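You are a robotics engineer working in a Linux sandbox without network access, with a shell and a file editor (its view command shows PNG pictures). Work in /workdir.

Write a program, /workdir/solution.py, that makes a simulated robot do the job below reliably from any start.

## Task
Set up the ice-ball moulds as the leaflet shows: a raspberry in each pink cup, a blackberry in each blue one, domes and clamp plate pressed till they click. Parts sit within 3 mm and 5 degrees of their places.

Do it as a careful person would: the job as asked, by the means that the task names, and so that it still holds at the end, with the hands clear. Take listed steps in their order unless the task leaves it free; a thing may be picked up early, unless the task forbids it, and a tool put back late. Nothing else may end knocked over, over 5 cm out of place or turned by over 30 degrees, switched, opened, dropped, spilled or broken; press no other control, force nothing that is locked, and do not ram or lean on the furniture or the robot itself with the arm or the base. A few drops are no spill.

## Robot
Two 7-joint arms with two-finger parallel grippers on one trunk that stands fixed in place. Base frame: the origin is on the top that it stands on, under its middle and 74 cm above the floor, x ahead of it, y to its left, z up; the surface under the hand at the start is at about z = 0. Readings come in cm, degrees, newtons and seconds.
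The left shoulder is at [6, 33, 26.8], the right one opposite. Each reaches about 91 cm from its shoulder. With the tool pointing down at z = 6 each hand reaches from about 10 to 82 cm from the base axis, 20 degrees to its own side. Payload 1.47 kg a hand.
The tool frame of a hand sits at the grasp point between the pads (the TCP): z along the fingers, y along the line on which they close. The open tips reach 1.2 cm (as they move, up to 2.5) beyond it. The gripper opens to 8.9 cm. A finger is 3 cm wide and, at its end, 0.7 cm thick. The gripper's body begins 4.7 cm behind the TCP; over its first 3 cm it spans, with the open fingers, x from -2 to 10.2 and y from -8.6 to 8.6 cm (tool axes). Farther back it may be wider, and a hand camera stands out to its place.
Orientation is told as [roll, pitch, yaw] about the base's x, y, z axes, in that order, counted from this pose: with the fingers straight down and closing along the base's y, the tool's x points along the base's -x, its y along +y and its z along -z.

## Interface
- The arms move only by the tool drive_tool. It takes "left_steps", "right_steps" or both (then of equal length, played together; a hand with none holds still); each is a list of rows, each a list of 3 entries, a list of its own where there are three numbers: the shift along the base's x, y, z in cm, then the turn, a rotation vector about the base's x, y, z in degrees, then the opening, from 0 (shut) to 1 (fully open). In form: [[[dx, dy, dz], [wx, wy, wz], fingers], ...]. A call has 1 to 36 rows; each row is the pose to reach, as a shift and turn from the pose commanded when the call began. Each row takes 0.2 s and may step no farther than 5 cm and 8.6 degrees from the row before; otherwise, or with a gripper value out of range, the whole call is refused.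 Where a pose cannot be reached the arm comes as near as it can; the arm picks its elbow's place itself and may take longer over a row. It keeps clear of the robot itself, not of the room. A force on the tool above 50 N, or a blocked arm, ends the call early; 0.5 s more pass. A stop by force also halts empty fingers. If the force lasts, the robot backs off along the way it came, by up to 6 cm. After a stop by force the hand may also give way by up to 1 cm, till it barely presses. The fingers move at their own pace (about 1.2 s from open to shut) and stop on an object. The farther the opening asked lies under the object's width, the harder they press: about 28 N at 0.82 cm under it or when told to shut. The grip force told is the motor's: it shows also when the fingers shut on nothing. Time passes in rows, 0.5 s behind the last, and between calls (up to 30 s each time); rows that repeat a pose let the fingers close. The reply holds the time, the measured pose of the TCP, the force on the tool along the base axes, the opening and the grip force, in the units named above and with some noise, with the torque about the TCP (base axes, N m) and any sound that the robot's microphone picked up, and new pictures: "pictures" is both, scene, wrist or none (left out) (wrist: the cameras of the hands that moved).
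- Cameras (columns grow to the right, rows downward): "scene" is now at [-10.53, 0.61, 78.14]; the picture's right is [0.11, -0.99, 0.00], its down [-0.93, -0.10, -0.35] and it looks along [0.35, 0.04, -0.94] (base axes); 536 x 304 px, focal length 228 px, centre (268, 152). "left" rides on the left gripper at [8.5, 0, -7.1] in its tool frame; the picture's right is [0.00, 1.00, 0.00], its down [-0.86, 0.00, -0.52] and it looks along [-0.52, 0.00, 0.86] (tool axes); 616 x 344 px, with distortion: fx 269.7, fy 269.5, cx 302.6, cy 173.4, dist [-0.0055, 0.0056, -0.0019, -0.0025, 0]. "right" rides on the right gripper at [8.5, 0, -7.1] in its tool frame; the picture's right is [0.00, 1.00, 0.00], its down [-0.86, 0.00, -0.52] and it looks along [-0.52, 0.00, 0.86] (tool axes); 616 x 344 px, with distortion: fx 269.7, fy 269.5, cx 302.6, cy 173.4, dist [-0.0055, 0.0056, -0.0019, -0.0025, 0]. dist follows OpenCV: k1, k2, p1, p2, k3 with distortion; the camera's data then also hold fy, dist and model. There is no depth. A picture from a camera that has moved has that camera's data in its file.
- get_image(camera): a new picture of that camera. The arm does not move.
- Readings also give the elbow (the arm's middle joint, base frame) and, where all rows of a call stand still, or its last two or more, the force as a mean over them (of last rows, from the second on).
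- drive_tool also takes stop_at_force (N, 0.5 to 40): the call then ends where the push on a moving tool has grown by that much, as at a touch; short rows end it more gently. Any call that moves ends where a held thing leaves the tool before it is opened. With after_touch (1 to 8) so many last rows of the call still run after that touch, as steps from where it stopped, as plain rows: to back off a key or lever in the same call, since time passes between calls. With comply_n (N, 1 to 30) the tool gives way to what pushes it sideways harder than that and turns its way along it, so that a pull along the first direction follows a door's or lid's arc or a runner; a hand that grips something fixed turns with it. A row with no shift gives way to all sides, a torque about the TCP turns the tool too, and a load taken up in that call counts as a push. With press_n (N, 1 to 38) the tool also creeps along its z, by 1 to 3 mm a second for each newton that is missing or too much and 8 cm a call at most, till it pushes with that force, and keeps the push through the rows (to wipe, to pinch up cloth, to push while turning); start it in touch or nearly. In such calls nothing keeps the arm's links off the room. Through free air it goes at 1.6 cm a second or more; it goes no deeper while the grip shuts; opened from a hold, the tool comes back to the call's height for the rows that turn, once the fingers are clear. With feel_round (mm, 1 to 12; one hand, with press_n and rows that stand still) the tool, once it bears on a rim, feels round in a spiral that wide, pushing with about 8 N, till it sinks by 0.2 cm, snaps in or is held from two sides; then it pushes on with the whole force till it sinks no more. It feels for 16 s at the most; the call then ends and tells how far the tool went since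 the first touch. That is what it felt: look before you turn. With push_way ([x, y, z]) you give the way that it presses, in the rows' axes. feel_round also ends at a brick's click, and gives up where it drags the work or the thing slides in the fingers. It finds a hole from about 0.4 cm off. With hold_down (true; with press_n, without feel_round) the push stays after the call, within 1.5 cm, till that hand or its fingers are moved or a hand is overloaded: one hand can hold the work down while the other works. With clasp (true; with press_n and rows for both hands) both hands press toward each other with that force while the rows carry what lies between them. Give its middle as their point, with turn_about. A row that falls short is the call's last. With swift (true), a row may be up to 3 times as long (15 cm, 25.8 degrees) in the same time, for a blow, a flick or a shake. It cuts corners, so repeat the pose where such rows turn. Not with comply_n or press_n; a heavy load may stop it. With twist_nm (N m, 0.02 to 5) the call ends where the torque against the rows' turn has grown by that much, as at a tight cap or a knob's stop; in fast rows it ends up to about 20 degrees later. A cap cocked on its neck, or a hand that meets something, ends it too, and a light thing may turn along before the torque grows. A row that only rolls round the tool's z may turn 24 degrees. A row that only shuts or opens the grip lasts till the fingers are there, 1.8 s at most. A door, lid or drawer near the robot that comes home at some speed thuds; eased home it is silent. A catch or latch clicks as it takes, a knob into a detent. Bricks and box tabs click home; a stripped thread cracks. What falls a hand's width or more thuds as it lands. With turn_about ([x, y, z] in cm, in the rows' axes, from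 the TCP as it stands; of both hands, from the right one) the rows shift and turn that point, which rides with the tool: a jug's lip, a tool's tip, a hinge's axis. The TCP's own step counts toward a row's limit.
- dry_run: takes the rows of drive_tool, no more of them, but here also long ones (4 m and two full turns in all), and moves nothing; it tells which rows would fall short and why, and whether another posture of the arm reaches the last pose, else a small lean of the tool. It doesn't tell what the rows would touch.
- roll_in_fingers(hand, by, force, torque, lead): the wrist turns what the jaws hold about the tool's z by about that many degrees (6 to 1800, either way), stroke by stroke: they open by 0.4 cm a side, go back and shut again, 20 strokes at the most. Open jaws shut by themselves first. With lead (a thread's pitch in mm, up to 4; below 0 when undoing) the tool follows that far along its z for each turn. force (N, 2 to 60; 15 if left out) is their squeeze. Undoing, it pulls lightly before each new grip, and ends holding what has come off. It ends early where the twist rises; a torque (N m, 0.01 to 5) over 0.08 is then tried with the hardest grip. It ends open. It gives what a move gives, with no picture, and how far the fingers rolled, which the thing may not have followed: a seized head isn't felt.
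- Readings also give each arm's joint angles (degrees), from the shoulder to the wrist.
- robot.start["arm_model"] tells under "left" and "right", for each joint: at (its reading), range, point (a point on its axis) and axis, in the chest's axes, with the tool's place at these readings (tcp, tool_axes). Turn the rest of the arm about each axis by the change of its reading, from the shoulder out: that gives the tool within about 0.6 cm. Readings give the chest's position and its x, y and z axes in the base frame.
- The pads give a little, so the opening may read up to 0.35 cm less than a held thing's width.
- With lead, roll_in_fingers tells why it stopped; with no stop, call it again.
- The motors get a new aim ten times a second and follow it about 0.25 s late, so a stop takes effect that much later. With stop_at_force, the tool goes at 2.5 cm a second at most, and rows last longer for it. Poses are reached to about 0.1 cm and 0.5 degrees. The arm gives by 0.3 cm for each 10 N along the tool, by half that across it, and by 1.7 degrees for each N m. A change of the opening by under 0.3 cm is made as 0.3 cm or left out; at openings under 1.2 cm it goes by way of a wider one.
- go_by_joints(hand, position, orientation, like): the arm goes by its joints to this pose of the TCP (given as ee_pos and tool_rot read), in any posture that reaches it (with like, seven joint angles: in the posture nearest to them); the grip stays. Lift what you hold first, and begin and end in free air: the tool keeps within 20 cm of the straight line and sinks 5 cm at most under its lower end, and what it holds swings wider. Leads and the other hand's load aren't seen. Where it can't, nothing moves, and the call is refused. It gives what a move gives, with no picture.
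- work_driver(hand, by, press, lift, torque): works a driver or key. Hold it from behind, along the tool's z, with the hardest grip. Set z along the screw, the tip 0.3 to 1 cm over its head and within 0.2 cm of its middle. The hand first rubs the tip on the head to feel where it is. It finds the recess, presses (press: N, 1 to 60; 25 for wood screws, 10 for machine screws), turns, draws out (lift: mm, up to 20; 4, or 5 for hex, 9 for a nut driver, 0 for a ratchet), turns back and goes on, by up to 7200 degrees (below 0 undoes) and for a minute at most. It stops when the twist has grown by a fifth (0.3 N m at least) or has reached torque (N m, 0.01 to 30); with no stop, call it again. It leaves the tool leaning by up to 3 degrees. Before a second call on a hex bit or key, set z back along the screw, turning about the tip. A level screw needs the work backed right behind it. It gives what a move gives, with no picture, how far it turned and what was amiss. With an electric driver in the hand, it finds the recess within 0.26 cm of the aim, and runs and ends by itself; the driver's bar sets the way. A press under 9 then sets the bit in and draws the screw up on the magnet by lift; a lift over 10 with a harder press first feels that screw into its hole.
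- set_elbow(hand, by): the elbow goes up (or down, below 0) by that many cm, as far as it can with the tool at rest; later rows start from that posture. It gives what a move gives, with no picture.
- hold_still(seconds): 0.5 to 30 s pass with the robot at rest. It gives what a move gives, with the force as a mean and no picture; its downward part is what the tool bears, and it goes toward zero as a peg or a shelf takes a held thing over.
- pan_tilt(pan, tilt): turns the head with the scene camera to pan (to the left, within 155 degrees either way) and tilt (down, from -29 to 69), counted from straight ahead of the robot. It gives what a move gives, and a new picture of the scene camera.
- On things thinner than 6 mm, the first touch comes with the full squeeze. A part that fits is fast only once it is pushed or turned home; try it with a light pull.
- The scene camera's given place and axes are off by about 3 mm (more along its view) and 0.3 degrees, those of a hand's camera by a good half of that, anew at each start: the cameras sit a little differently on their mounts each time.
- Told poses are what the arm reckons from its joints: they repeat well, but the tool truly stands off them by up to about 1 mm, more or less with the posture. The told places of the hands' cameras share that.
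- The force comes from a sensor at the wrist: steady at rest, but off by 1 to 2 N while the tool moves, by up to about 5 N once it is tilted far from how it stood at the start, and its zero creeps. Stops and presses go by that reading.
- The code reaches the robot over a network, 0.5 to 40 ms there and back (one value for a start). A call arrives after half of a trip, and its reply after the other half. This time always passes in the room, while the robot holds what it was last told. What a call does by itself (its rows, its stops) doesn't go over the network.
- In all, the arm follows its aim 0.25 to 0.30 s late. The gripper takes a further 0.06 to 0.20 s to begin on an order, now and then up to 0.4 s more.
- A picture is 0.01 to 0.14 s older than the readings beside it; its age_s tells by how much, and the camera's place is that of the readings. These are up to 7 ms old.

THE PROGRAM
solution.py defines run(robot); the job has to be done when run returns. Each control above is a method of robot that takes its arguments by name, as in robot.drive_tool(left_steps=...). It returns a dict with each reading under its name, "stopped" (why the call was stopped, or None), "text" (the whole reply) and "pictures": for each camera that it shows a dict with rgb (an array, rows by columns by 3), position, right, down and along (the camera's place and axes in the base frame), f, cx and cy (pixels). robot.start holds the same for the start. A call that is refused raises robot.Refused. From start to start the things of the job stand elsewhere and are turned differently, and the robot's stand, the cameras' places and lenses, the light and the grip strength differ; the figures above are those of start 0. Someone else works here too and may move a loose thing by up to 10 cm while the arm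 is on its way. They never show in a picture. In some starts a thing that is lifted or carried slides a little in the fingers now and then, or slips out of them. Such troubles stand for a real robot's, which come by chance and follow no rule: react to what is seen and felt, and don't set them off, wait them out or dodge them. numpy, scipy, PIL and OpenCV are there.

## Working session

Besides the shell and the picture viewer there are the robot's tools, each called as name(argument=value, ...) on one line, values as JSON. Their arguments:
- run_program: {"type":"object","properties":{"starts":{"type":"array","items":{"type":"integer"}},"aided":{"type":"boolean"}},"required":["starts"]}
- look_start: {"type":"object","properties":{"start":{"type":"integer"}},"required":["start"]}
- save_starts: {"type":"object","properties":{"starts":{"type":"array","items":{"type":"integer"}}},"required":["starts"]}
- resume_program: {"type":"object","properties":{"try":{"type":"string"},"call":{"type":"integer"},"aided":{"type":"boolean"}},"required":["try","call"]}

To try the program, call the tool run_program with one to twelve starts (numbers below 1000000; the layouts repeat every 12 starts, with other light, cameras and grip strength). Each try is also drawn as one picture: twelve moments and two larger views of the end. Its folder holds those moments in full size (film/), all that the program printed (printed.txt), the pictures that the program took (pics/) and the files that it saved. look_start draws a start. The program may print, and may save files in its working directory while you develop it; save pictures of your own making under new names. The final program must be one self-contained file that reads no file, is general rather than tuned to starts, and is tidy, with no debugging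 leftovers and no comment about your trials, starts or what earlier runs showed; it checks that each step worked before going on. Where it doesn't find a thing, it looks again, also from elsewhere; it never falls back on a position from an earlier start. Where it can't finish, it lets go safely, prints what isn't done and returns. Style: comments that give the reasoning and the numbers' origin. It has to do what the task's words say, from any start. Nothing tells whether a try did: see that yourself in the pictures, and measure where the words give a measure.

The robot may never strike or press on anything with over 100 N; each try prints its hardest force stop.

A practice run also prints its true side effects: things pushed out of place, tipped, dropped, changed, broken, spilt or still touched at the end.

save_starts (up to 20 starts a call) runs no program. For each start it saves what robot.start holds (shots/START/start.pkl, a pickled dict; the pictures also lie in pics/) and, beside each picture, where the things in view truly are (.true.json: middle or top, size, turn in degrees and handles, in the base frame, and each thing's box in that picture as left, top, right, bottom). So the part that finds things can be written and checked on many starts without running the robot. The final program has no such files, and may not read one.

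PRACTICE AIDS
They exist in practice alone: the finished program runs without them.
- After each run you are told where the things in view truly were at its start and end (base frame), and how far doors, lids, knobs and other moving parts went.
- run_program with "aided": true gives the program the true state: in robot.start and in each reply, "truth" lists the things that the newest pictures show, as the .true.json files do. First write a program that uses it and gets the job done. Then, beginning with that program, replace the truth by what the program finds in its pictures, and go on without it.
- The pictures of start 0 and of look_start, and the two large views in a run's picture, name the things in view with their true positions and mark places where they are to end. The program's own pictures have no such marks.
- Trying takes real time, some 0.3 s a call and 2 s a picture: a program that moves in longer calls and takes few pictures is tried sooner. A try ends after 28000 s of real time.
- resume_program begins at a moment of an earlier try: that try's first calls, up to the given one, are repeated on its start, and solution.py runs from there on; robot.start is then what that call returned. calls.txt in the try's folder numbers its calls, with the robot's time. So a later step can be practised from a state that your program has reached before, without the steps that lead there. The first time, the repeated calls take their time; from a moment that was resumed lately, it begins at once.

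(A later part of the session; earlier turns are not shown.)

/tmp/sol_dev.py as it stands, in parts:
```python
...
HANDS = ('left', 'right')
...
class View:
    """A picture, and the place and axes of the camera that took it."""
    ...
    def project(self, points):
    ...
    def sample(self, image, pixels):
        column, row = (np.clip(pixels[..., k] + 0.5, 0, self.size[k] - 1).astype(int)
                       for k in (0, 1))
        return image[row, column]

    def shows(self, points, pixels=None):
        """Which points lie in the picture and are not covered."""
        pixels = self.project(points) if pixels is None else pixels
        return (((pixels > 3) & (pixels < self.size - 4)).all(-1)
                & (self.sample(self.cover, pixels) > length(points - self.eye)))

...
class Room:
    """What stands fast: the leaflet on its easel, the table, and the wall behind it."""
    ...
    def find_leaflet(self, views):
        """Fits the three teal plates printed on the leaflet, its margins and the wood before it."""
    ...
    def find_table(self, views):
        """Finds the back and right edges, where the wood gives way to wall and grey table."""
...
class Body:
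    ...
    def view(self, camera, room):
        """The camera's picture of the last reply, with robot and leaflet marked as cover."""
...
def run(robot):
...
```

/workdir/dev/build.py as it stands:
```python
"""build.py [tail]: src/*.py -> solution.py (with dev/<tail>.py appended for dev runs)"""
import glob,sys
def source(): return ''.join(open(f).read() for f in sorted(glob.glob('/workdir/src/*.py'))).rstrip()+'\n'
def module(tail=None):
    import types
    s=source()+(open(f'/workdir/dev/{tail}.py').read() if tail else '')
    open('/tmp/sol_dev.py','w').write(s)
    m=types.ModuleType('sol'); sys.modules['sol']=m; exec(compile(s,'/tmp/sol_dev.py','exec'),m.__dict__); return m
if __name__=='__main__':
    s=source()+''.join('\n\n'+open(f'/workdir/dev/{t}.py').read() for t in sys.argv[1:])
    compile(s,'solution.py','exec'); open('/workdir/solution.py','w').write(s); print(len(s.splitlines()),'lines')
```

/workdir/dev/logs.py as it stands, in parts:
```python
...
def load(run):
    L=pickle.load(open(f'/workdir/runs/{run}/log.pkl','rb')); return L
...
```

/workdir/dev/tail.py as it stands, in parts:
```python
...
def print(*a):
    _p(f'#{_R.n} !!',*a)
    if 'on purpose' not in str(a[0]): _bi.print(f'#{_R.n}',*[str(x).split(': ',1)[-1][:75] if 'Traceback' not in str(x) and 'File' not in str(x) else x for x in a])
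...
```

```bash
cd /workdir; cat > dev/w1.py <<'EOF'
"""collects the tints at the table's grid points for many pictures"""
exec(open('dev/logs.py').read().split("if __name__=='__main__' and len")[0])
import glob,pickle
from multiprocessing import Pool
def one(run):
    L=load(run[5:]); out=[]
    def full(rep): return dict(rep,pictures={c:dict(p,rgb=cv2.imdecode(p['rgb'],1)) for c,p in rep['pictures'].items()})
    class Rb: start=full(L[0][2])
    b=Body(Rb); room=Room(); keep=[]
    f=View.tell_colours
    def spy(v,ground):
        tint=v.logs[...,::2]-v.logs[...,1:2]; keep.append(v.sample(tint,v.project(ground[v.shows(ground)]))); f(v,ground)
    View.tell_colours=spy
    V=[]
    for c in ('scene',)+HANDS: V.append(b.view(c,room)); out.append((run,0,c,keep[-1]))
    for n in range(1,9):
        if L[n][0]=='pan_tilt': b.readings=full(L[n][2]); V.append(b.view('scene',room)); out.append((run,n,'scene',keep[-1]))
    if not(room.find_leaflet(V) and room.find_table(V)): print('no room',run); return out
    ns=[n for n in range(9,len(L)) if not isinstance(L[n][2],str) and L[n][2].get('pictures')]
    for n in ns[::2]:
        b.readings=full(L[n][2]); c=next(iter(L[n][2]['pictures'])); b.view(c,room); out.append((run,n,c,keep[-1]))
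    View.tell_colours=f
    return out
runs=sorted(g for a in sys.argv[1:] for g in glob.glob(f'runs/{a}_*'))
with Pool(4) as p: R=sum(p.map(one,runs),[])
pickle.dump(R,open('/tmp/w1.pkl','wb')); print(len(R))
EOF
nproc; time python3 dev/w1.py 034 035 037 045 051 053
```

```text
2
3008
real	2m7.910s
user	4m2.524s
sys	0m8.096s
```

```bash
cd /workdir; cp dev/src_050/*.py src/; python3 dev/build.py; cmp solution.py dev/final_050.py && echo same; wc -l src/*.py
```

```text
2068 lines
same
    90 src/a_head.py
   199 src/b_parts.py
   290 src/c_arm.py
   440 src/d_see.py
   118 src/e_body.py
   156 src/f_map.py
   215 src/g_scout.py
   560 src/h_job.py
  2068 total
```

```bash
cd /workdir; cat src/a_head.py src/b_parts.py src/c_arm.py
```

```text
"""Sets up the ice-ball moulds in the leaflet's order: cups, berries, domes, clamp plate.

The head and hand cameras first map the table.  Each part is then looked at from close by, picked
up, set down by sight and touch, and checked; a step that goes wrong starts over.  Long moves are
planned in joint space, since the robot itself does not keep clear of the room.

Lengths are in cm, angles in degrees, forces in N; places are in the base frame.
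"""
from contextlib import suppress
from dataclasses import dataclass, field, replace
from itertools import product

import cv2
import numpy as np
from scipy.ndimage import map_coordinates, maximum_filter, uniform_filter1d
from scipy.optimize import least_squares
from scipy.spatial.transform import Rotation

HANDS = ('left', 'right')
UP = np.array([0.0, 0.0, 1.0])
FINGERS_DOWN = np.diag([-1.0, 1.0, -1.0])   # tool axes at roll = pitch = yaw = 0
FULL_WIDTH = 8.88                           # the gripper's width at opening 1


class Trouble(Exception):
    """A step did not go as planned; the text says what was seen or felt."""


class Blocked(Trouble):
    """The work cannot be done from this side, but may be from another."""


class Misfit(Blocked):
    """The part does not go in as it is held; it has to be put back and taken anew."""


class NotFound(Trouble):
    """A search of the whole table did not find what is needed."""


def rz(angle):
    """Rotation matrices about z, for one angle or an array of them."""
    c, s = np.cos(np.radians(angle)), np.sin(np.radians(angle))
    o = np.zeros_like(c)
    return np.stack([c, -s, o, s, c, o, o, o, o + 1], -1).reshape(np.shape(c) + (3, 3))


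def ry(angle):
    """Rotation matrices about y, for one angle or an array of them."""
    c, s = np.cos(np.radians(angle)), np.sin(np.radians(angle))
    o = np.zeros_like(c)
    return np.stack([c, o, s, o, o + 1, o, -s, o, c], -1).reshape(np.shape(c) + (3, 3))


def turned(vector):
    """The rotation matrix of a rotation vector in degrees."""
    return Rotation.from_rotvec(vector, degrees=True).as_matrix()


def tool_axes(yaw, tilt):
    """Tool axes with a level closing line; a positive tilt raises the camera's side."""
    return rz(yaw) @ ry(tilt) @ FINGERS_DOWN


def heading(vector):
    return np.degrees(np.arctan2(vector[..., 1], vector[..., 0]))


def wrapped(angle, period=360):
    return (angle + period / 2) % period - period / 2


def length(vector):
    return np.linalg.norm(vector, axis=-1)


def ramp(value, zero, one):
    """0 at `zero`, 1 at `one`, linear between and level outside: a soft threshold."""
    return np.clip((value - zero) / (one - zero), 0, 1)


def lattice(*ranges):
    """All combinations of the given values, one in each row."""
    return np.stack(np.meshgrid(*ranges, indexing='ij'), -1).reshape(-1, len(ranges))


def circle(radius, z, count=48):
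    return rz(np.arange(count) * 360 / count) @ np.array([radius, 0, z])


# ---------------------------------------------------------------------------------------------
# The parts.  Sizes were measured in close-up pictures and by touch.  A part's own frame has its
# origin in the middle of its underside.

@dataclass(frozen=True)
class Shape:
    drums: tuple          # (x, y, radius, bottom, top) of drums that together hold the part
    solids: tuple = ()    # drums that lie inside it and so hide what is behind them
    rings: tuple = ()     # (x, y, radius, z) of round edges that show in pictures
    walls: tuple = ()     # (radius, bottom, top) of round walls, whose outline shows
    lines: tuple = ()     # (from, to) of straight edges, each with a twin at -y
    slab: tuple = ()      # (half side, corner radius, top) of a square base
    spot: tuple = ()      # seen from above: (height, radius inside it, ring of radii outside it)
    patch: tuple = ()     # (height, radius) of a ring on it that shows when it is in its place
    tips: float = 0       # height of the lowest point of the fingers as they hold it
    width: float = 0      # what the gripper then reads
    gape: float = 0       # the opening with which the fingers come down round it
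    lean: float = 0       # the tilt that the hand should have at least
    roll: float = 0       # lying on its side: the angle of its axis from the vertical,
    waist: float = 0      # and how far along that axis it is taken


WELLS = 4.3 * np.array([(1, 1), (-1, 1), (-1, -1), (1, -1)])   # also the plate's holes
WELL_FLOOR = 0.4     # the heights at which the parts end: a cup in its well,
BERRY_SEAT = 1.1     # a berry in the cup's bowl,
DOME_SEAT = 3.3      # a dome that has clicked into its cup,
PLATE_SEAT = 6.0     # and the plate on the shoulder of the post
DISH_FLOOR = 0.4
# A berry has to fall the last bit, and the further it falls, the more it rolls.  Upright fingers
# stop on the ledge in the cup; leaning by 30 degrees or more, their corner fits into the bowl.
LEDGE_REACH, BOWL_REACH = 3.45, 2.8

TRAY = Shape(drums=tuple((x, y, 5.1, 0, 1.5) for x, y in WELLS * 1.1)
             + ((0, 0, 1.05, 0, 6.0), (0, 0, 0.7, 0, 7.1)),
             solids=((0, 0, 1.0, 1.5, 5.95),),
             rings=tuple((x, y, 3.14, 1.52) for x, y in WELLS), slab=(8.79, 3.13, 1.52),
             spot=(1.0, 8.0, 12.0, 14.0))
CUP = Shape(drums=((0, 0, 2.9, 0, 3.6),), solids=((0, 0, 2.85, 0, 3.5),),
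            rings=((0, 0, 2.9, 3.55), (0, 0, 2.65, 3.58), (0, 0, 2.9, 0)),
            walls=((2.9, 0.3, 3.3),),
            spot=(1.8, 2.7, 3.9, 4.9), patch=(3.0, 2.5), tips=1.3, width=5.76, gape=7.5)
# A berry's sides are steep up to 1.55.  It is taken high on them, so that it hangs low in the cup.
BERRY = Shape(drums=((0, 0, 1.15, 0, 2.3),),
              spot=(1.15, 0.9, 1.5, 2.1), patch=(1.4, 0.55), tips=1.0, width=2.1, gape=3.7,
              lean=30)
DOME = Shape(drums=((0, 0, 2.8, 0.3, 0.95), (0, 0, 2.4, 0, 1.7), (0, 0, 1.9, 0, 2.7),
                    (0, 0, 1.1, 0, 4.6)),
             solids=((0, 0, 2.45, 0, 0.7), (0, 0, 1.8, 0, 2.6), (0, 0, 1.0, 0, 4.3)),
             rings=((0, 0, 2.82, 0.81), (0, 0, 2.48, 0.92), (0, 0, 1.05, 4.45)),
             walls=((1.1, 3.0, 4.3),),
             spot=(1.1, 2.5, 3.6, 4.6), patch=(2.4, 1.6), tips=2.85, width=2.17, gape=4.4)
PLATE = Shape(drums=tuple((x, y, 3.4, 0, 0.4) for x, y in WELLS * 0.85) + ((0, 0, 1.4, 0, 3.4),),
              solids=((0, 0, 1.3, 0.4, 3.3),),
              rings=tuple((x, y, 1.28, 0.4) for x, y in WELLS) + ((0, 0, 1.2, 3.4),),
              slab=(6.28, 2.05, 0.4),
              spot=(0.4, 6.0, 8.5, 10.0), patch=(0.4, 4.0), tips=0.75, width=2.79, gape=5.0)
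# The fully open fingers, in the tool frame: the tip, the outer side in two steps, and the pad.
FINGERS = Shape(drums=(), lines=(((1.5, 4.68, 1.03), (1.5, 5.15, 1.03)),
                                 ((1.5, 5.24, 0.9), (1.5, 5.24, -0.4)),
                                 ((1.5, 5.33, -0.9), (1.5, 5.33, -2.3)),
                                 ((1.1, 4.455, 1.0), (-0.9, 4.455, 1.0)),
                                 ((-1.5, 4.49, 0.3), (-1.5, 4.49, -1.7))))

# A cup or dome that has fallen over rests on its widest ring, and is taken across that.
UPRIGHT, LYING, INVERTED = 'upright', 'on its side', 'upside down'
ON_SIDE = {CUP: replace(CUP, roll=90, waist=1.8, solids=((0, 0, 2.85, 0.05, 2.9),),
                        rings=CUP.rings + ((0, 0, 2.2, 2.95),)),
           DOME: replace(DOME, roll=117, waist=0.8, width=5.55, gape=7.5,
                         rings=DOME.rings + ((0, 0, 2.5, -0.02), (0, 0, 1.85, 2.7)))}

SHAPES = {'tray': TRAY, 'pink cup': CUP, 'blue cup': CUP, 'raspberry': BERRY,
          'blackberry': BERRY, 'dome': DOME, 'clamp plate': PLATE, 'fingers': FINGERS}
COUNTS = {'tray': 1, 'pink cup': 2, 'blue cup': 2, 'raspberry': 2, 'blackberry': 2, 'dome': 4,
          'clamp plate': 1}


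def drum_hull(drum):
    x, y, radius, bottom, top = drum
    return np.vstack([circle(radius, bottom, 16), circle(radius, top, 16)]) + (x, y, 0)


@dataclass(eq=False)
class Thing:
    """A part and its pose."""
    kind: str
    place: np.ndarray
    axes: np.ndarray = field(default_factory=lambda: np.eye(3))
    score: float = 1.0      # how clearly it showed, 0 to 1
    doubt: float = 0.1      # how far off its place may be
    perched: bool = False   # whether it has fallen onto the tray or the plate
    stance: str = UPRIGHT

    @property
    def toppled(self):
        return self.stance == LYING

    @property
    def shape(self):
        return ON_SIDE[SHAPES[self.kind]] if self.toppled else SHAPES[self.kind]

    @property
    def yaw(self):
        return heading(self.axes[:, 1]) - 90

    @property
    def middle(self):
        return self.place + self.shape.spot[0] * self.axes[:, 2]

    def moved(self, place, axes=None):
        return replace(self, place=place, axes=self.axes if axes is None else axes)

    def upright(self):
        """The part as it would stand here."""
        stood = self.moved(self.middle * (1, 1, 0), np.eye(3)) if self.toppled else self
        return replace(stood, stance=UPRIGHT)

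    def on_side(self, yaw):
        """The part as it would lie here with its top toward that side."""
        shape = ON_SIDE[SHAPES[self.kind]]
        axes = rz(yaw) @ ry(shape.roll)
        place = np.r_[(self.middle - shape.spot[0] * axes[:, 2])[:2], 2.92]
        return replace(self, place=place, axes=axes, stance=LYING)

    def drums(self, which):
        if self.toppled:   # one drum round it all
            return [np.r_[self.middle[:2], 3.4, 0, 5.8]] * (which == 'drums')
        drums = np.array(getattr(self.shape, which), float).reshape(-1, 5)
        drums[:, :2] = drums[:, :2] @ self.axes[:2, :2].T + self.place[:2]
        drums[:, 3:] += self.place[2]
        return list(drums)

    def hulls(self):
        """Corner points of the convex pieces that make up the part."""
        shape = self.shape
        if shape is BERRY:
            pieces = [np.vstack([circle(1.12 * np.cos(a), 1.15 + 1.15 * np.sin(a), 12)
                                 for a in np.radians([-90, -55, -20, 20, 55, 90])])]
        else:
            pieces = [drum_hull(drum) for drum in shape.drums[4 * bool(shape.slab):]]
        if shape.slab:
            half, corner, top = shape.slab
            pieces.append(np.vstack([drum_hull((x, y, corner, 0, top))
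                                     for x, y in np.sign(WELLS) * (half - corner)]))
        return [piece @ self.axes.T + self.place for piece in pieces]

    def outline(self, eye):
        """Points on the edges that the eye may see, and the edges' directions there."""
        shape, eye = self.shape, (eye - self.place) @ self.axes
        points, along = [], []
        for x, y, radius, z in shape.rings:
            ring = circle(radius, 0, int(16 + 12 * radius))
            points.append(ring + (x, y, z))
            along.append(np.cross(UP, ring) / radius)
        for radius, bottom, top in shape.walls:
            aside = np.degrees(np.arccos(min(1, radius / length(eye[:2]))))
            for spoke in rz(heading(eye) + np.array([-aside, aside]))[..., 0]:
                points.append(radius * spoke + np.outer(np.arange(bottom, top, 0.3), UP))
                along.append(np.tile(UP, (len(points[-1]), 1)))
        for ends in shape.lines:
            for start, end in (np.array(ends), np.multiply(ends, (1, -1, 1))):
                points.append(np.linspace(start, end, 8))
                along.append(np.tile((end - start) / length(end - start), (8, 1)))
        if shape is BERRY:
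            frame = np.linalg.svd((eye - 1.15 * UP)[None])[2][[1, 2, 0]]
            points.append(circle(1.08, 0.08, 36) @ frame + 1.15 * UP)
            along.append(np.cross(UP, circle(1, 0, 36)) @ frame)
        if shape.slab:
            half, corner, top = shape.slab
            steps = np.arange(corner - half, half - corner, 0.4)
            arc = circle(1, 0, 40)[1:10]
            side = np.vstack([np.c_[0 * steps + half, steps, 0 * steps],
                              corner * arc + (half - corner, half - corner, 0)])
            outward = np.vstack([np.tile((1, 0, 0), (len(steps), 1)), arc])
            for quarter in rz(np.arange(4) * 90.0):
                edge, normal = side @ quarter.T, outward @ quarter.T
                # The foot of a side shows only where that side faces the eye.
                facing = ((eye - edge) * normal).sum(-1) > 0.15 * length(eye - edge)
                points += [edge + top * UP, edge[facing]]
                along += [np.cross(UP, normal), np.cross(UP, normal[facing])]
        return np.vstack(points) @ self.axes.T + self.place, np.vstack(along) @ self.axes.T


def in_frame(thing, place, axes):
    """The thing with its pose given in another frame."""
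    return thing.moved((thing.place - place) @ axes, axes.T @ thing.axes)


def from_frame(thing, place, axes):
    return thing.moved(place + axes @ thing.place, axes @ thing.axes)


def drums_of(things, which='drums'):
    return [drum for thing in things for drum in thing.drums(which)]


def hulls_of(things):
    return [hull for thing in things for hull in thing.hulls()]


# ---------------------------------------------------------------------------------------------
# The arms.  For clearance, all that moves is a set of balls (x, y, z, radius) and all that stands
# is a set of upright drums (x, y, radius, bottom, top).  Sizes were measured in pictures.

# Shoulder to elbow, elbow to wrist and wrist to TCP with all joints at zero (from arm_model).
UPPER_ARM = np.array([5.25, 0, 29.3])
FOREARM = np.array([-7.75, 0, 34.25])
WRIST = np.array([-7.6, 0, 24.7])

# The right arm's links, each in the frame after its joint; the left arm is the mirror image.
LINK_BALLS = [
    [(0, 0, z, 5.0) for z in (-22, -18, -13.5, -9, -4.5, 0)],
    [(0, 7, 0, 5.0), (0, 8, 6, 4.8), (0, 7, 12, 4.8), (0, 4, 15.5, 4.9), (0, 0, 15, 4.8),
     (0, 0, 19, 4.8)],
    [(-5.25, 0, -7, 4.6), (-3, 0, -3, 4.8), (0, 0.5, 0, 5.2)],
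    [(0, -7.5, 0, 4.8), (-4, -7.5, 4, 4.8), (-7.75, -6.5, 8, 4.8), (-7.75, -1, 11, 4.6),
     (-7.75, 0, 15, 4.4), (-7.75, 0, 20, 4.2)],
    [(0, 0, -11, 4.2), (0, -4, -8, 3.8), (0, -6, -4, 3.5), (0, -5, 0, 3.8)],
    [(0, 0, 0, 4.2), (-4, 1, -2, 4.2), (-7.6, 0, -3, 4.2), (-7.6, 0, 3, 4.2), (-7.6, 0, 8, 4.0)]]

# Gripper body, the box on its back, the camera and its strut, in the tool frame.
HAND_BALLS = [(0, -2.8, -7, 2.5), (0, 0, -7, 2.4), (0, 2.8, -7, 2.5), (0, -1.8, -10.5, 3.4),
              (0, 1.8, -10.5, 3.4), (0, 0, -13.5, 3.9), (-3.8, 0, -9.2, 2.3),
              (5.8, 0, -11, 1.8), (9.2, 0, -8.1, 2.2)]

# The head's mast: foot, flat bracket with a disc at its rear, and the pole that leans back.
MAST = ([(0, 0, 5, 0, 7), (0, 0, 3, 7, 10.5), (-8.5, 0, 3.5, 8.5, 10.5)]
        + [(x, 0, 2.9, 8.5, 10.5) for x in (-5.5, -2.8, 2.5, 4.8)]
        + [(-0.25 * (z - 10), 0, 2.7, z - 2, z + 2) for z in range(12, 72, 4)]
        + [(-15, 0, 9, 70, 86)])

# Joints 2 to 6 with the arm drawn in to within 26 cm of its column.
TUCKED = (-50, 0, 115, 0, 120)


def tip_reach(width):
    """How far the finger tips stand beyond the TCP: they swing on links 5.5 cm long."""
    return np.sqrt(5.5 ** 2 - (width / 2 - 0.9) ** 2) - 3.0


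def finger_balls(width):
    """A finger is 3 wide, 0.7 thick at the tip and 1.25 behind it; the knuckle bulges out."""
    y, z, knuckle = width / 2, tip_reach(width), 4.3 + 0.33 * width
    one = np.array([(x, y + 0.35, z - 0.35, 0.35) for x in (-1.2, 0, 1.2)]
                   + [(x, y + 0.62, z - back, 0.65) for x in (-0.9, 0.9) for back in (1.7, 3)]
                   + [(0, y + 1.2, z - 4.6, 1.3), (0, (y + 1.2 + knuckle) / 2, z - 6, 1.4),
                      (0, knuckle, z - 7.4, 1.5)])
    return np.vstack([one, one * [1, -1, 1, 1]])


class Arm:
    """Kinematics of one arm; every method also takes arrays of postures."""

    def __init__(self, start, name):
        model = start['arm_model'][name]
        side = np.sign(model['axis'][0][2])
        self.name = name
        self.shoulder = np.add(model['point'][0], start['chest position'])
        self.sign = np.array([side, 1, side, 1, side, 1, side])
        self.low, self.high = np.array(model['range'], float).T
        self.low[1] = -60   # go_by_joints leans the upper arm no further back, whatever its range
        self.links = [np.array(balls, float) * [1, side, 1, 1] for balls in LINK_BALLS]
        # The flange that the arm stands on, and the plugs behind it.
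        x, y = self.shoulder[:2]
        self.foot = [(x, y, 6.4, 0, 1.5), (x - 6.5, y, 3, 0, 6)]

    def frames(self, q):
        """Origins and axes after each joint; the last frame is the tool's."""
        q = np.asarray(q, float) * self.sign
        axes = [rz(q[..., 0])]
        for joint in range(1, 7):
            axes.append(axes[-1] @ (ry if joint % 2 else rz)(q[..., joint]))
        axes[6] = axes[6] * [-1, -1, 1]
        elbow = self.shoulder + axes[2] @ UPPER_ARM
        wrist = elbow + axes[3] @ FOREARM
        shoulder = np.broadcast_to(self.shoulder, elbow.shape)
        return [shoulder, shoulder, elbow, elbow, wrist, wrist, wrist + axes[5] @ WRIST], axes

    def tool(self, q):
        origins, axes = self.frames(q)
        return origins[6], axes[6]

    def centres(self, q, on_tool):
        """Centres of the links' balls, followed by those of the given balls on the tool."""
        origins, axes = self.frames(q)
        return np.concatenate([origin[..., None, :] + balls[:, :3] @ np.swapaxes(frame, -1, -2)
                               for origin, frame, balls
                               in zip(origins, axes, self.links + [on_tool])], -2)

    def balls(self, q, width):
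        on_tool = np.vstack([HAND_BALLS, finger_balls(width)])
        return np.c_[self.centres(q, on_tool), np.vstack(self.links + [on_tool])[:, 3]]

    def solve(self, q, place, axes, rounds=8):
        """The postures next to q that reach the poses (damped least squares), and which do."""
        lever = 25.0   # weighs 25 cm like one radian
        for step in range(rounds + 1):
            origins, frames = self.frames(q)
            twist = np.cross(frames[6], axes, axis=-2).sum(-1) / 2
            error = np.concatenate([(place - origins[6]) / lever, twist], -1)
            if step == rounds:
                aligned = (frames[6] * axes).sum((-1, -2)) > 2.9
                return q, aligned & (length(error) < 0.003)
            spins = [frames[j][..., 1 if j % 2 else 2] * self.sign[j] for j in range(7)]
            columns = np.stack([np.concatenate([np.cross(spin, origins[6] - origin) / lever,
                                                spin], -1)
                                for spin, origin in zip(spins, origins)], -1)
            rows = np.swapaxes(columns, -1, -2)
            change = rows @ np.linalg.solve(columns @ rows + 0.002 * np.eye(6), error[..., None])
            change = np.degrees(change[..., 0])
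            change /= np.maximum(1, np.abs(change).max(-1, keepdims=True) / 25)
            q = np.clip(q + change, self.low + 5, self.high - 5)

    def postures(self, places, axes):
        """Several postures for each pose: elbow up or to either side, wrist plain or flipped.

        Returns the postures and, for each, the number of its pose.
        """
        seeds = [(0, 10, 0, 110, 0, 60, 0)]
        for s in (1, -1):
            seeds += [(35 * s, 20, -40 * s, 110, 15 * s, 60, 0),
                      (70 * s, 45, -80 * s, 120, 50 * s, 70, 0),
                      (25 * s, 50, -30 * s, 155, 130 * s, -40, 0),
                      (0, 40, 0, 160, 160 * s, -25, 0)]
        index = np.repeat(np.arange(len(places)), len(seeds))
        places, axes = places[index], axes[index]
        q = np.tile(np.array(seeds, float), (len(index) // len(seeds), 1))
        q[:, 0] += heading(places - 20 * axes[..., 2] - self.shoulder)
        q *= self.sign
        roll = heading((axes[:, None, :, 0] @ self.tool(q)[1])[:, 0])
        q[:, 6] = roll * self.sign[6]
        q, reached = self.solve(q, places, axes, 20)
        return q[reached], index[reached]

    def strain(self, q):
        """A cost that is least for the upright elbow and mid-range joints, which the arm keeps."""
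        spare = np.minimum(q - self.low, self.high - q)
        return (np.abs(q[..., 2]) / 60 + np.abs(q[..., 4]) / 60 + (q[..., 6] / 130) ** 2
                + 3 * (ramp(spare, 30, 5) ** 2).sum(-1))


def drum_gaps(points, drums):
    """Distance from each point to the nearest drum; below zero inside one."""
    drums = np.asarray(drums, np.float32)
    x, y, z = (points[..., k, None] for k in range(3))
    out = np.hypot(x - drums[:, 0], y - drums[:, 1]) - drums[:, 2]
    over = np.maximum(z - drums[:, 4], drums[:, 3] - z)
    return (np.hypot(np.maximum(out, 0), np.maximum(over, 0))
            + np.minimum(np.maximum(out, over), 0)).min(-1)


def ball_gaps(points, centres, radii):
    """Distances from each point to each ball."""
    square = ((points ** 2).sum(-1)[..., :, None] + (centres ** 2).sum(-1)[..., None, :]
              - 2 * points @ np.swapaxes(centres, -1, -2))
    return np.sqrt(np.maximum(square, 0)) - radii


def travel(a, b):
    """How far apart two postures are; the joints near the hand count for less."""
    return length((a - b) * np.array([1, 1, 0.8, 0.8, 0.5, 0.5, 0.35]))


class Space:
    """The free room of one arm, with a given opening and load, while the other stands still."""

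    ROBOT_MARGIN = 0.8   # extra room towards the robot's own parts, which it will not come near

    def __init__(self, arm, other_balls, room, drums, width, load, floor, shunned):
        """Hand and load stay above `floor`; the load also keeps out of the `shunned` drums."""
        self.arm, self.room, self.drums, self.shunned = arm, room, drums, shunned
        self.other = other_balls.astype(np.float32)
        groups = arm.links + [np.array(HAND_BALLS), finger_balls(width),
                              np.reshape(load, (-1, 4))]
        self.on_tool = np.vstack(groups[6:])
        group = np.repeat(np.arange(9), [len(balls) for balls in groups])
        self.radii = np.vstack(groups)[:, 3].astype(np.float32)
        # The links' places are known to a centimetre or so, the fingers' to a millimetre.
        margin = np.array([0] + [1.2] * 5 + [0.6, 0.2, 0.2])[group]
        self.floor = np.array([1.4] * 6 + [max(floor, 1.4), floor, floor])[group]
        self.loaded = group == 8
        # The column only spins.  Balls can meet when three joints or more lie between them.
        self.moving, self.inner = group > 0, group < 4
        self.apart = np.where(np.minimum(group, 6)[:, None] - group[self.inner] >= 3, 0.0, 99)
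        self.apart[:, group[self.inner] == 0] -= 2.3   # the robot gives the column a wider berth
        self.padded = self.radii + margin

    def slack(self, q):
        """The least clearance beyond the margins, for each posture."""
        points = self.arm.centres(q, self.on_tool).astype(np.float32)
        own = ball_gaps(points, points[..., self.inner, :], self.radii[self.inner]) + self.apart
        other = ball_gaps(points, self.other[:, :3], self.other[:, 3])
        robot = np.minimum(np.minimum(own.min(-1), other.min(-1)), drum_gaps(points, MAST))
        gaps = np.minimum.reduce([robot - self.ROBOT_MARGIN, points[..., 2] - self.floor,
                                  drum_gaps(points, self.drums), self.room.gaps(points)])
        if len(self.shunned):
            gaps[..., self.loaded] = np.minimum(
                gaps[..., self.loaded], drum_gaps(points[..., self.loaded, :], self.shunned))
        return (gaps - self.padded)[..., self.moving].min(-1)


class Route:
    """The search for free, straight joint lines that lead from one posture to another."""

    def __init__(self, space, start, goal, random, refused):
        self.space, self.random, self.refused = space, random, refused
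        self.ends = np.array([start, goal])
        self.at_ends = space.slack(self.ends)

    def advance(self, a, b, spare=0.7):
        """How far the line from a to b is free, as a share of it."""
        if any(travel(a, p) + travel(b, q) < 12 or travel(a, q) + travel(b, p) < 12
               for p, q in self.refused):
            return 0
        line = np.linspace(a, b, int(travel(a, b) / 1.5) + 3)
        # Some room to `spare` beyond the margins is asked for, except close to a tight end.
        asked = (self.at_ends - 0.15 + 0.04 * travel(line[:, None], self.ends)).min(-1)
        free = self.space.slack(line) >= np.minimum(asked, spare)
        return 1 if free.all() else 0.7 * free.argmin() / len(line)

    def within_range(self, posture):
        return np.clip(posture, self.space.arm.low + 8, self.space.arm.high - 8)

    def grow(self, tree, aim):
        """Adds a branch that goes toward the aim while it can; returns whether it got there."""
        branch = min(tree, key=lambda branch: travel(branch[-1], aim))
        share = self.advance(branch[-1], aim)
        if share == 1 or share * travel(branch[-1], aim) > 5:
            tree.append(branch + [branch[-1] + share * (aim - branch[-1])])
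        return share == 1

    def search(self):
        """Grows a tree of free lines from either end until the two meet, then cuts corners."""
        (start, goal), random = self.ends, self.random
        if self.advance(start, goal) == 1:
            return [start, goal]
        trees = [[start]], [[goal]]
        for count in range(500):
            # Aims lie ever wider about the direct line, with the upper arm drawn back, which
            # lifts the hand; the wrist makes up for that, so that a load stays about level.
            # Some are tucked in: so the arm can swing past anything.
            spread = min(3 + count / 4, 45)
            line = start + np.clip(random.uniform(-0.3, 1.3), 0, 1) * (goal - start)
            aim = line + random.normal(0, spread, 7) * (1, 1, 0.3, 1, 0.2, 0.2, 1)
            aim[1] = max(aim[1] - random.uniform(0, 2 * spread), TUCKED[0])
            aim[5] -= (aim - line)[[1, 3]].sum() * np.cos(np.radians(aim[4]))
            if count > 40 and random.random() < 0.3:
                aim[1:6] = TUCKED
            one, other = trees[::1 if count % 2 else -1]
            size = len(one)
            self.grow(one, self.within_range(aim))
            if len(one) > size and self.grow(other, one[-1][-1]):
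                ahead, path = trees[0][-1] + trees[1][-1][-2::-1], [start]
                while len(ahead) > 1:
                    ahead = ahead[next(k for k in range(len(ahead) - 1, 0, -1)
                                       if k == 1 or self.advance(ahead[0], ahead[k]) == 1):]
                    path.append(ahead[0])
                return path
        return None

    def peril(self, path):
        """The length of the tool's way, weighed by how high and how tilted a load is on it."""
        path = np.array(path)
        places, axes = self.space.arm.tool(np.linspace(path[:-1], path[1:], 8, axis=1))
        tilts = np.degrees(np.arccos(np.minimum(axes[..., 2, :] @ axes[0, 0, 2], 1)))
        return (length(np.diff(places, axis=1)) * (places[..., 2] + tilts / 4)[:, 1:]).sum()

    def lowered(self, path):
        """Bends a path by trial and error, so that a load that slips does not fall far."""
        if self.peril(path) < 1200:
            return path
        if len(path) == 2:
            path = [path[0], self.ends.mean(0), path[1]]
        least = self.peril(path)
        for _ in range(700):
            k = self.random.integers(1, len(path) - 1)
            pull = self.random.uniform(0, 0.3) * ((path[k - 1] + path[k + 1]) / 2 - path[k])
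            trial = self.within_range(path[k] + pull + self.random.normal(0, 5, 7))
            peril = self.peril(path[:k] + [trial] + path[k + 1:])
            if peril < least - 5 and all(self.advance(path[k + side], trial, 1.5) == 1
                                         for side in (-1, 1)):
                path[k], least = trial, peril
        return path

    def postures(self):
        """The postures to pass after the start, or None."""
        path = self.search()
        return path and (self.lowered(path) if self.space.loaded.any() else path)[1:]
```

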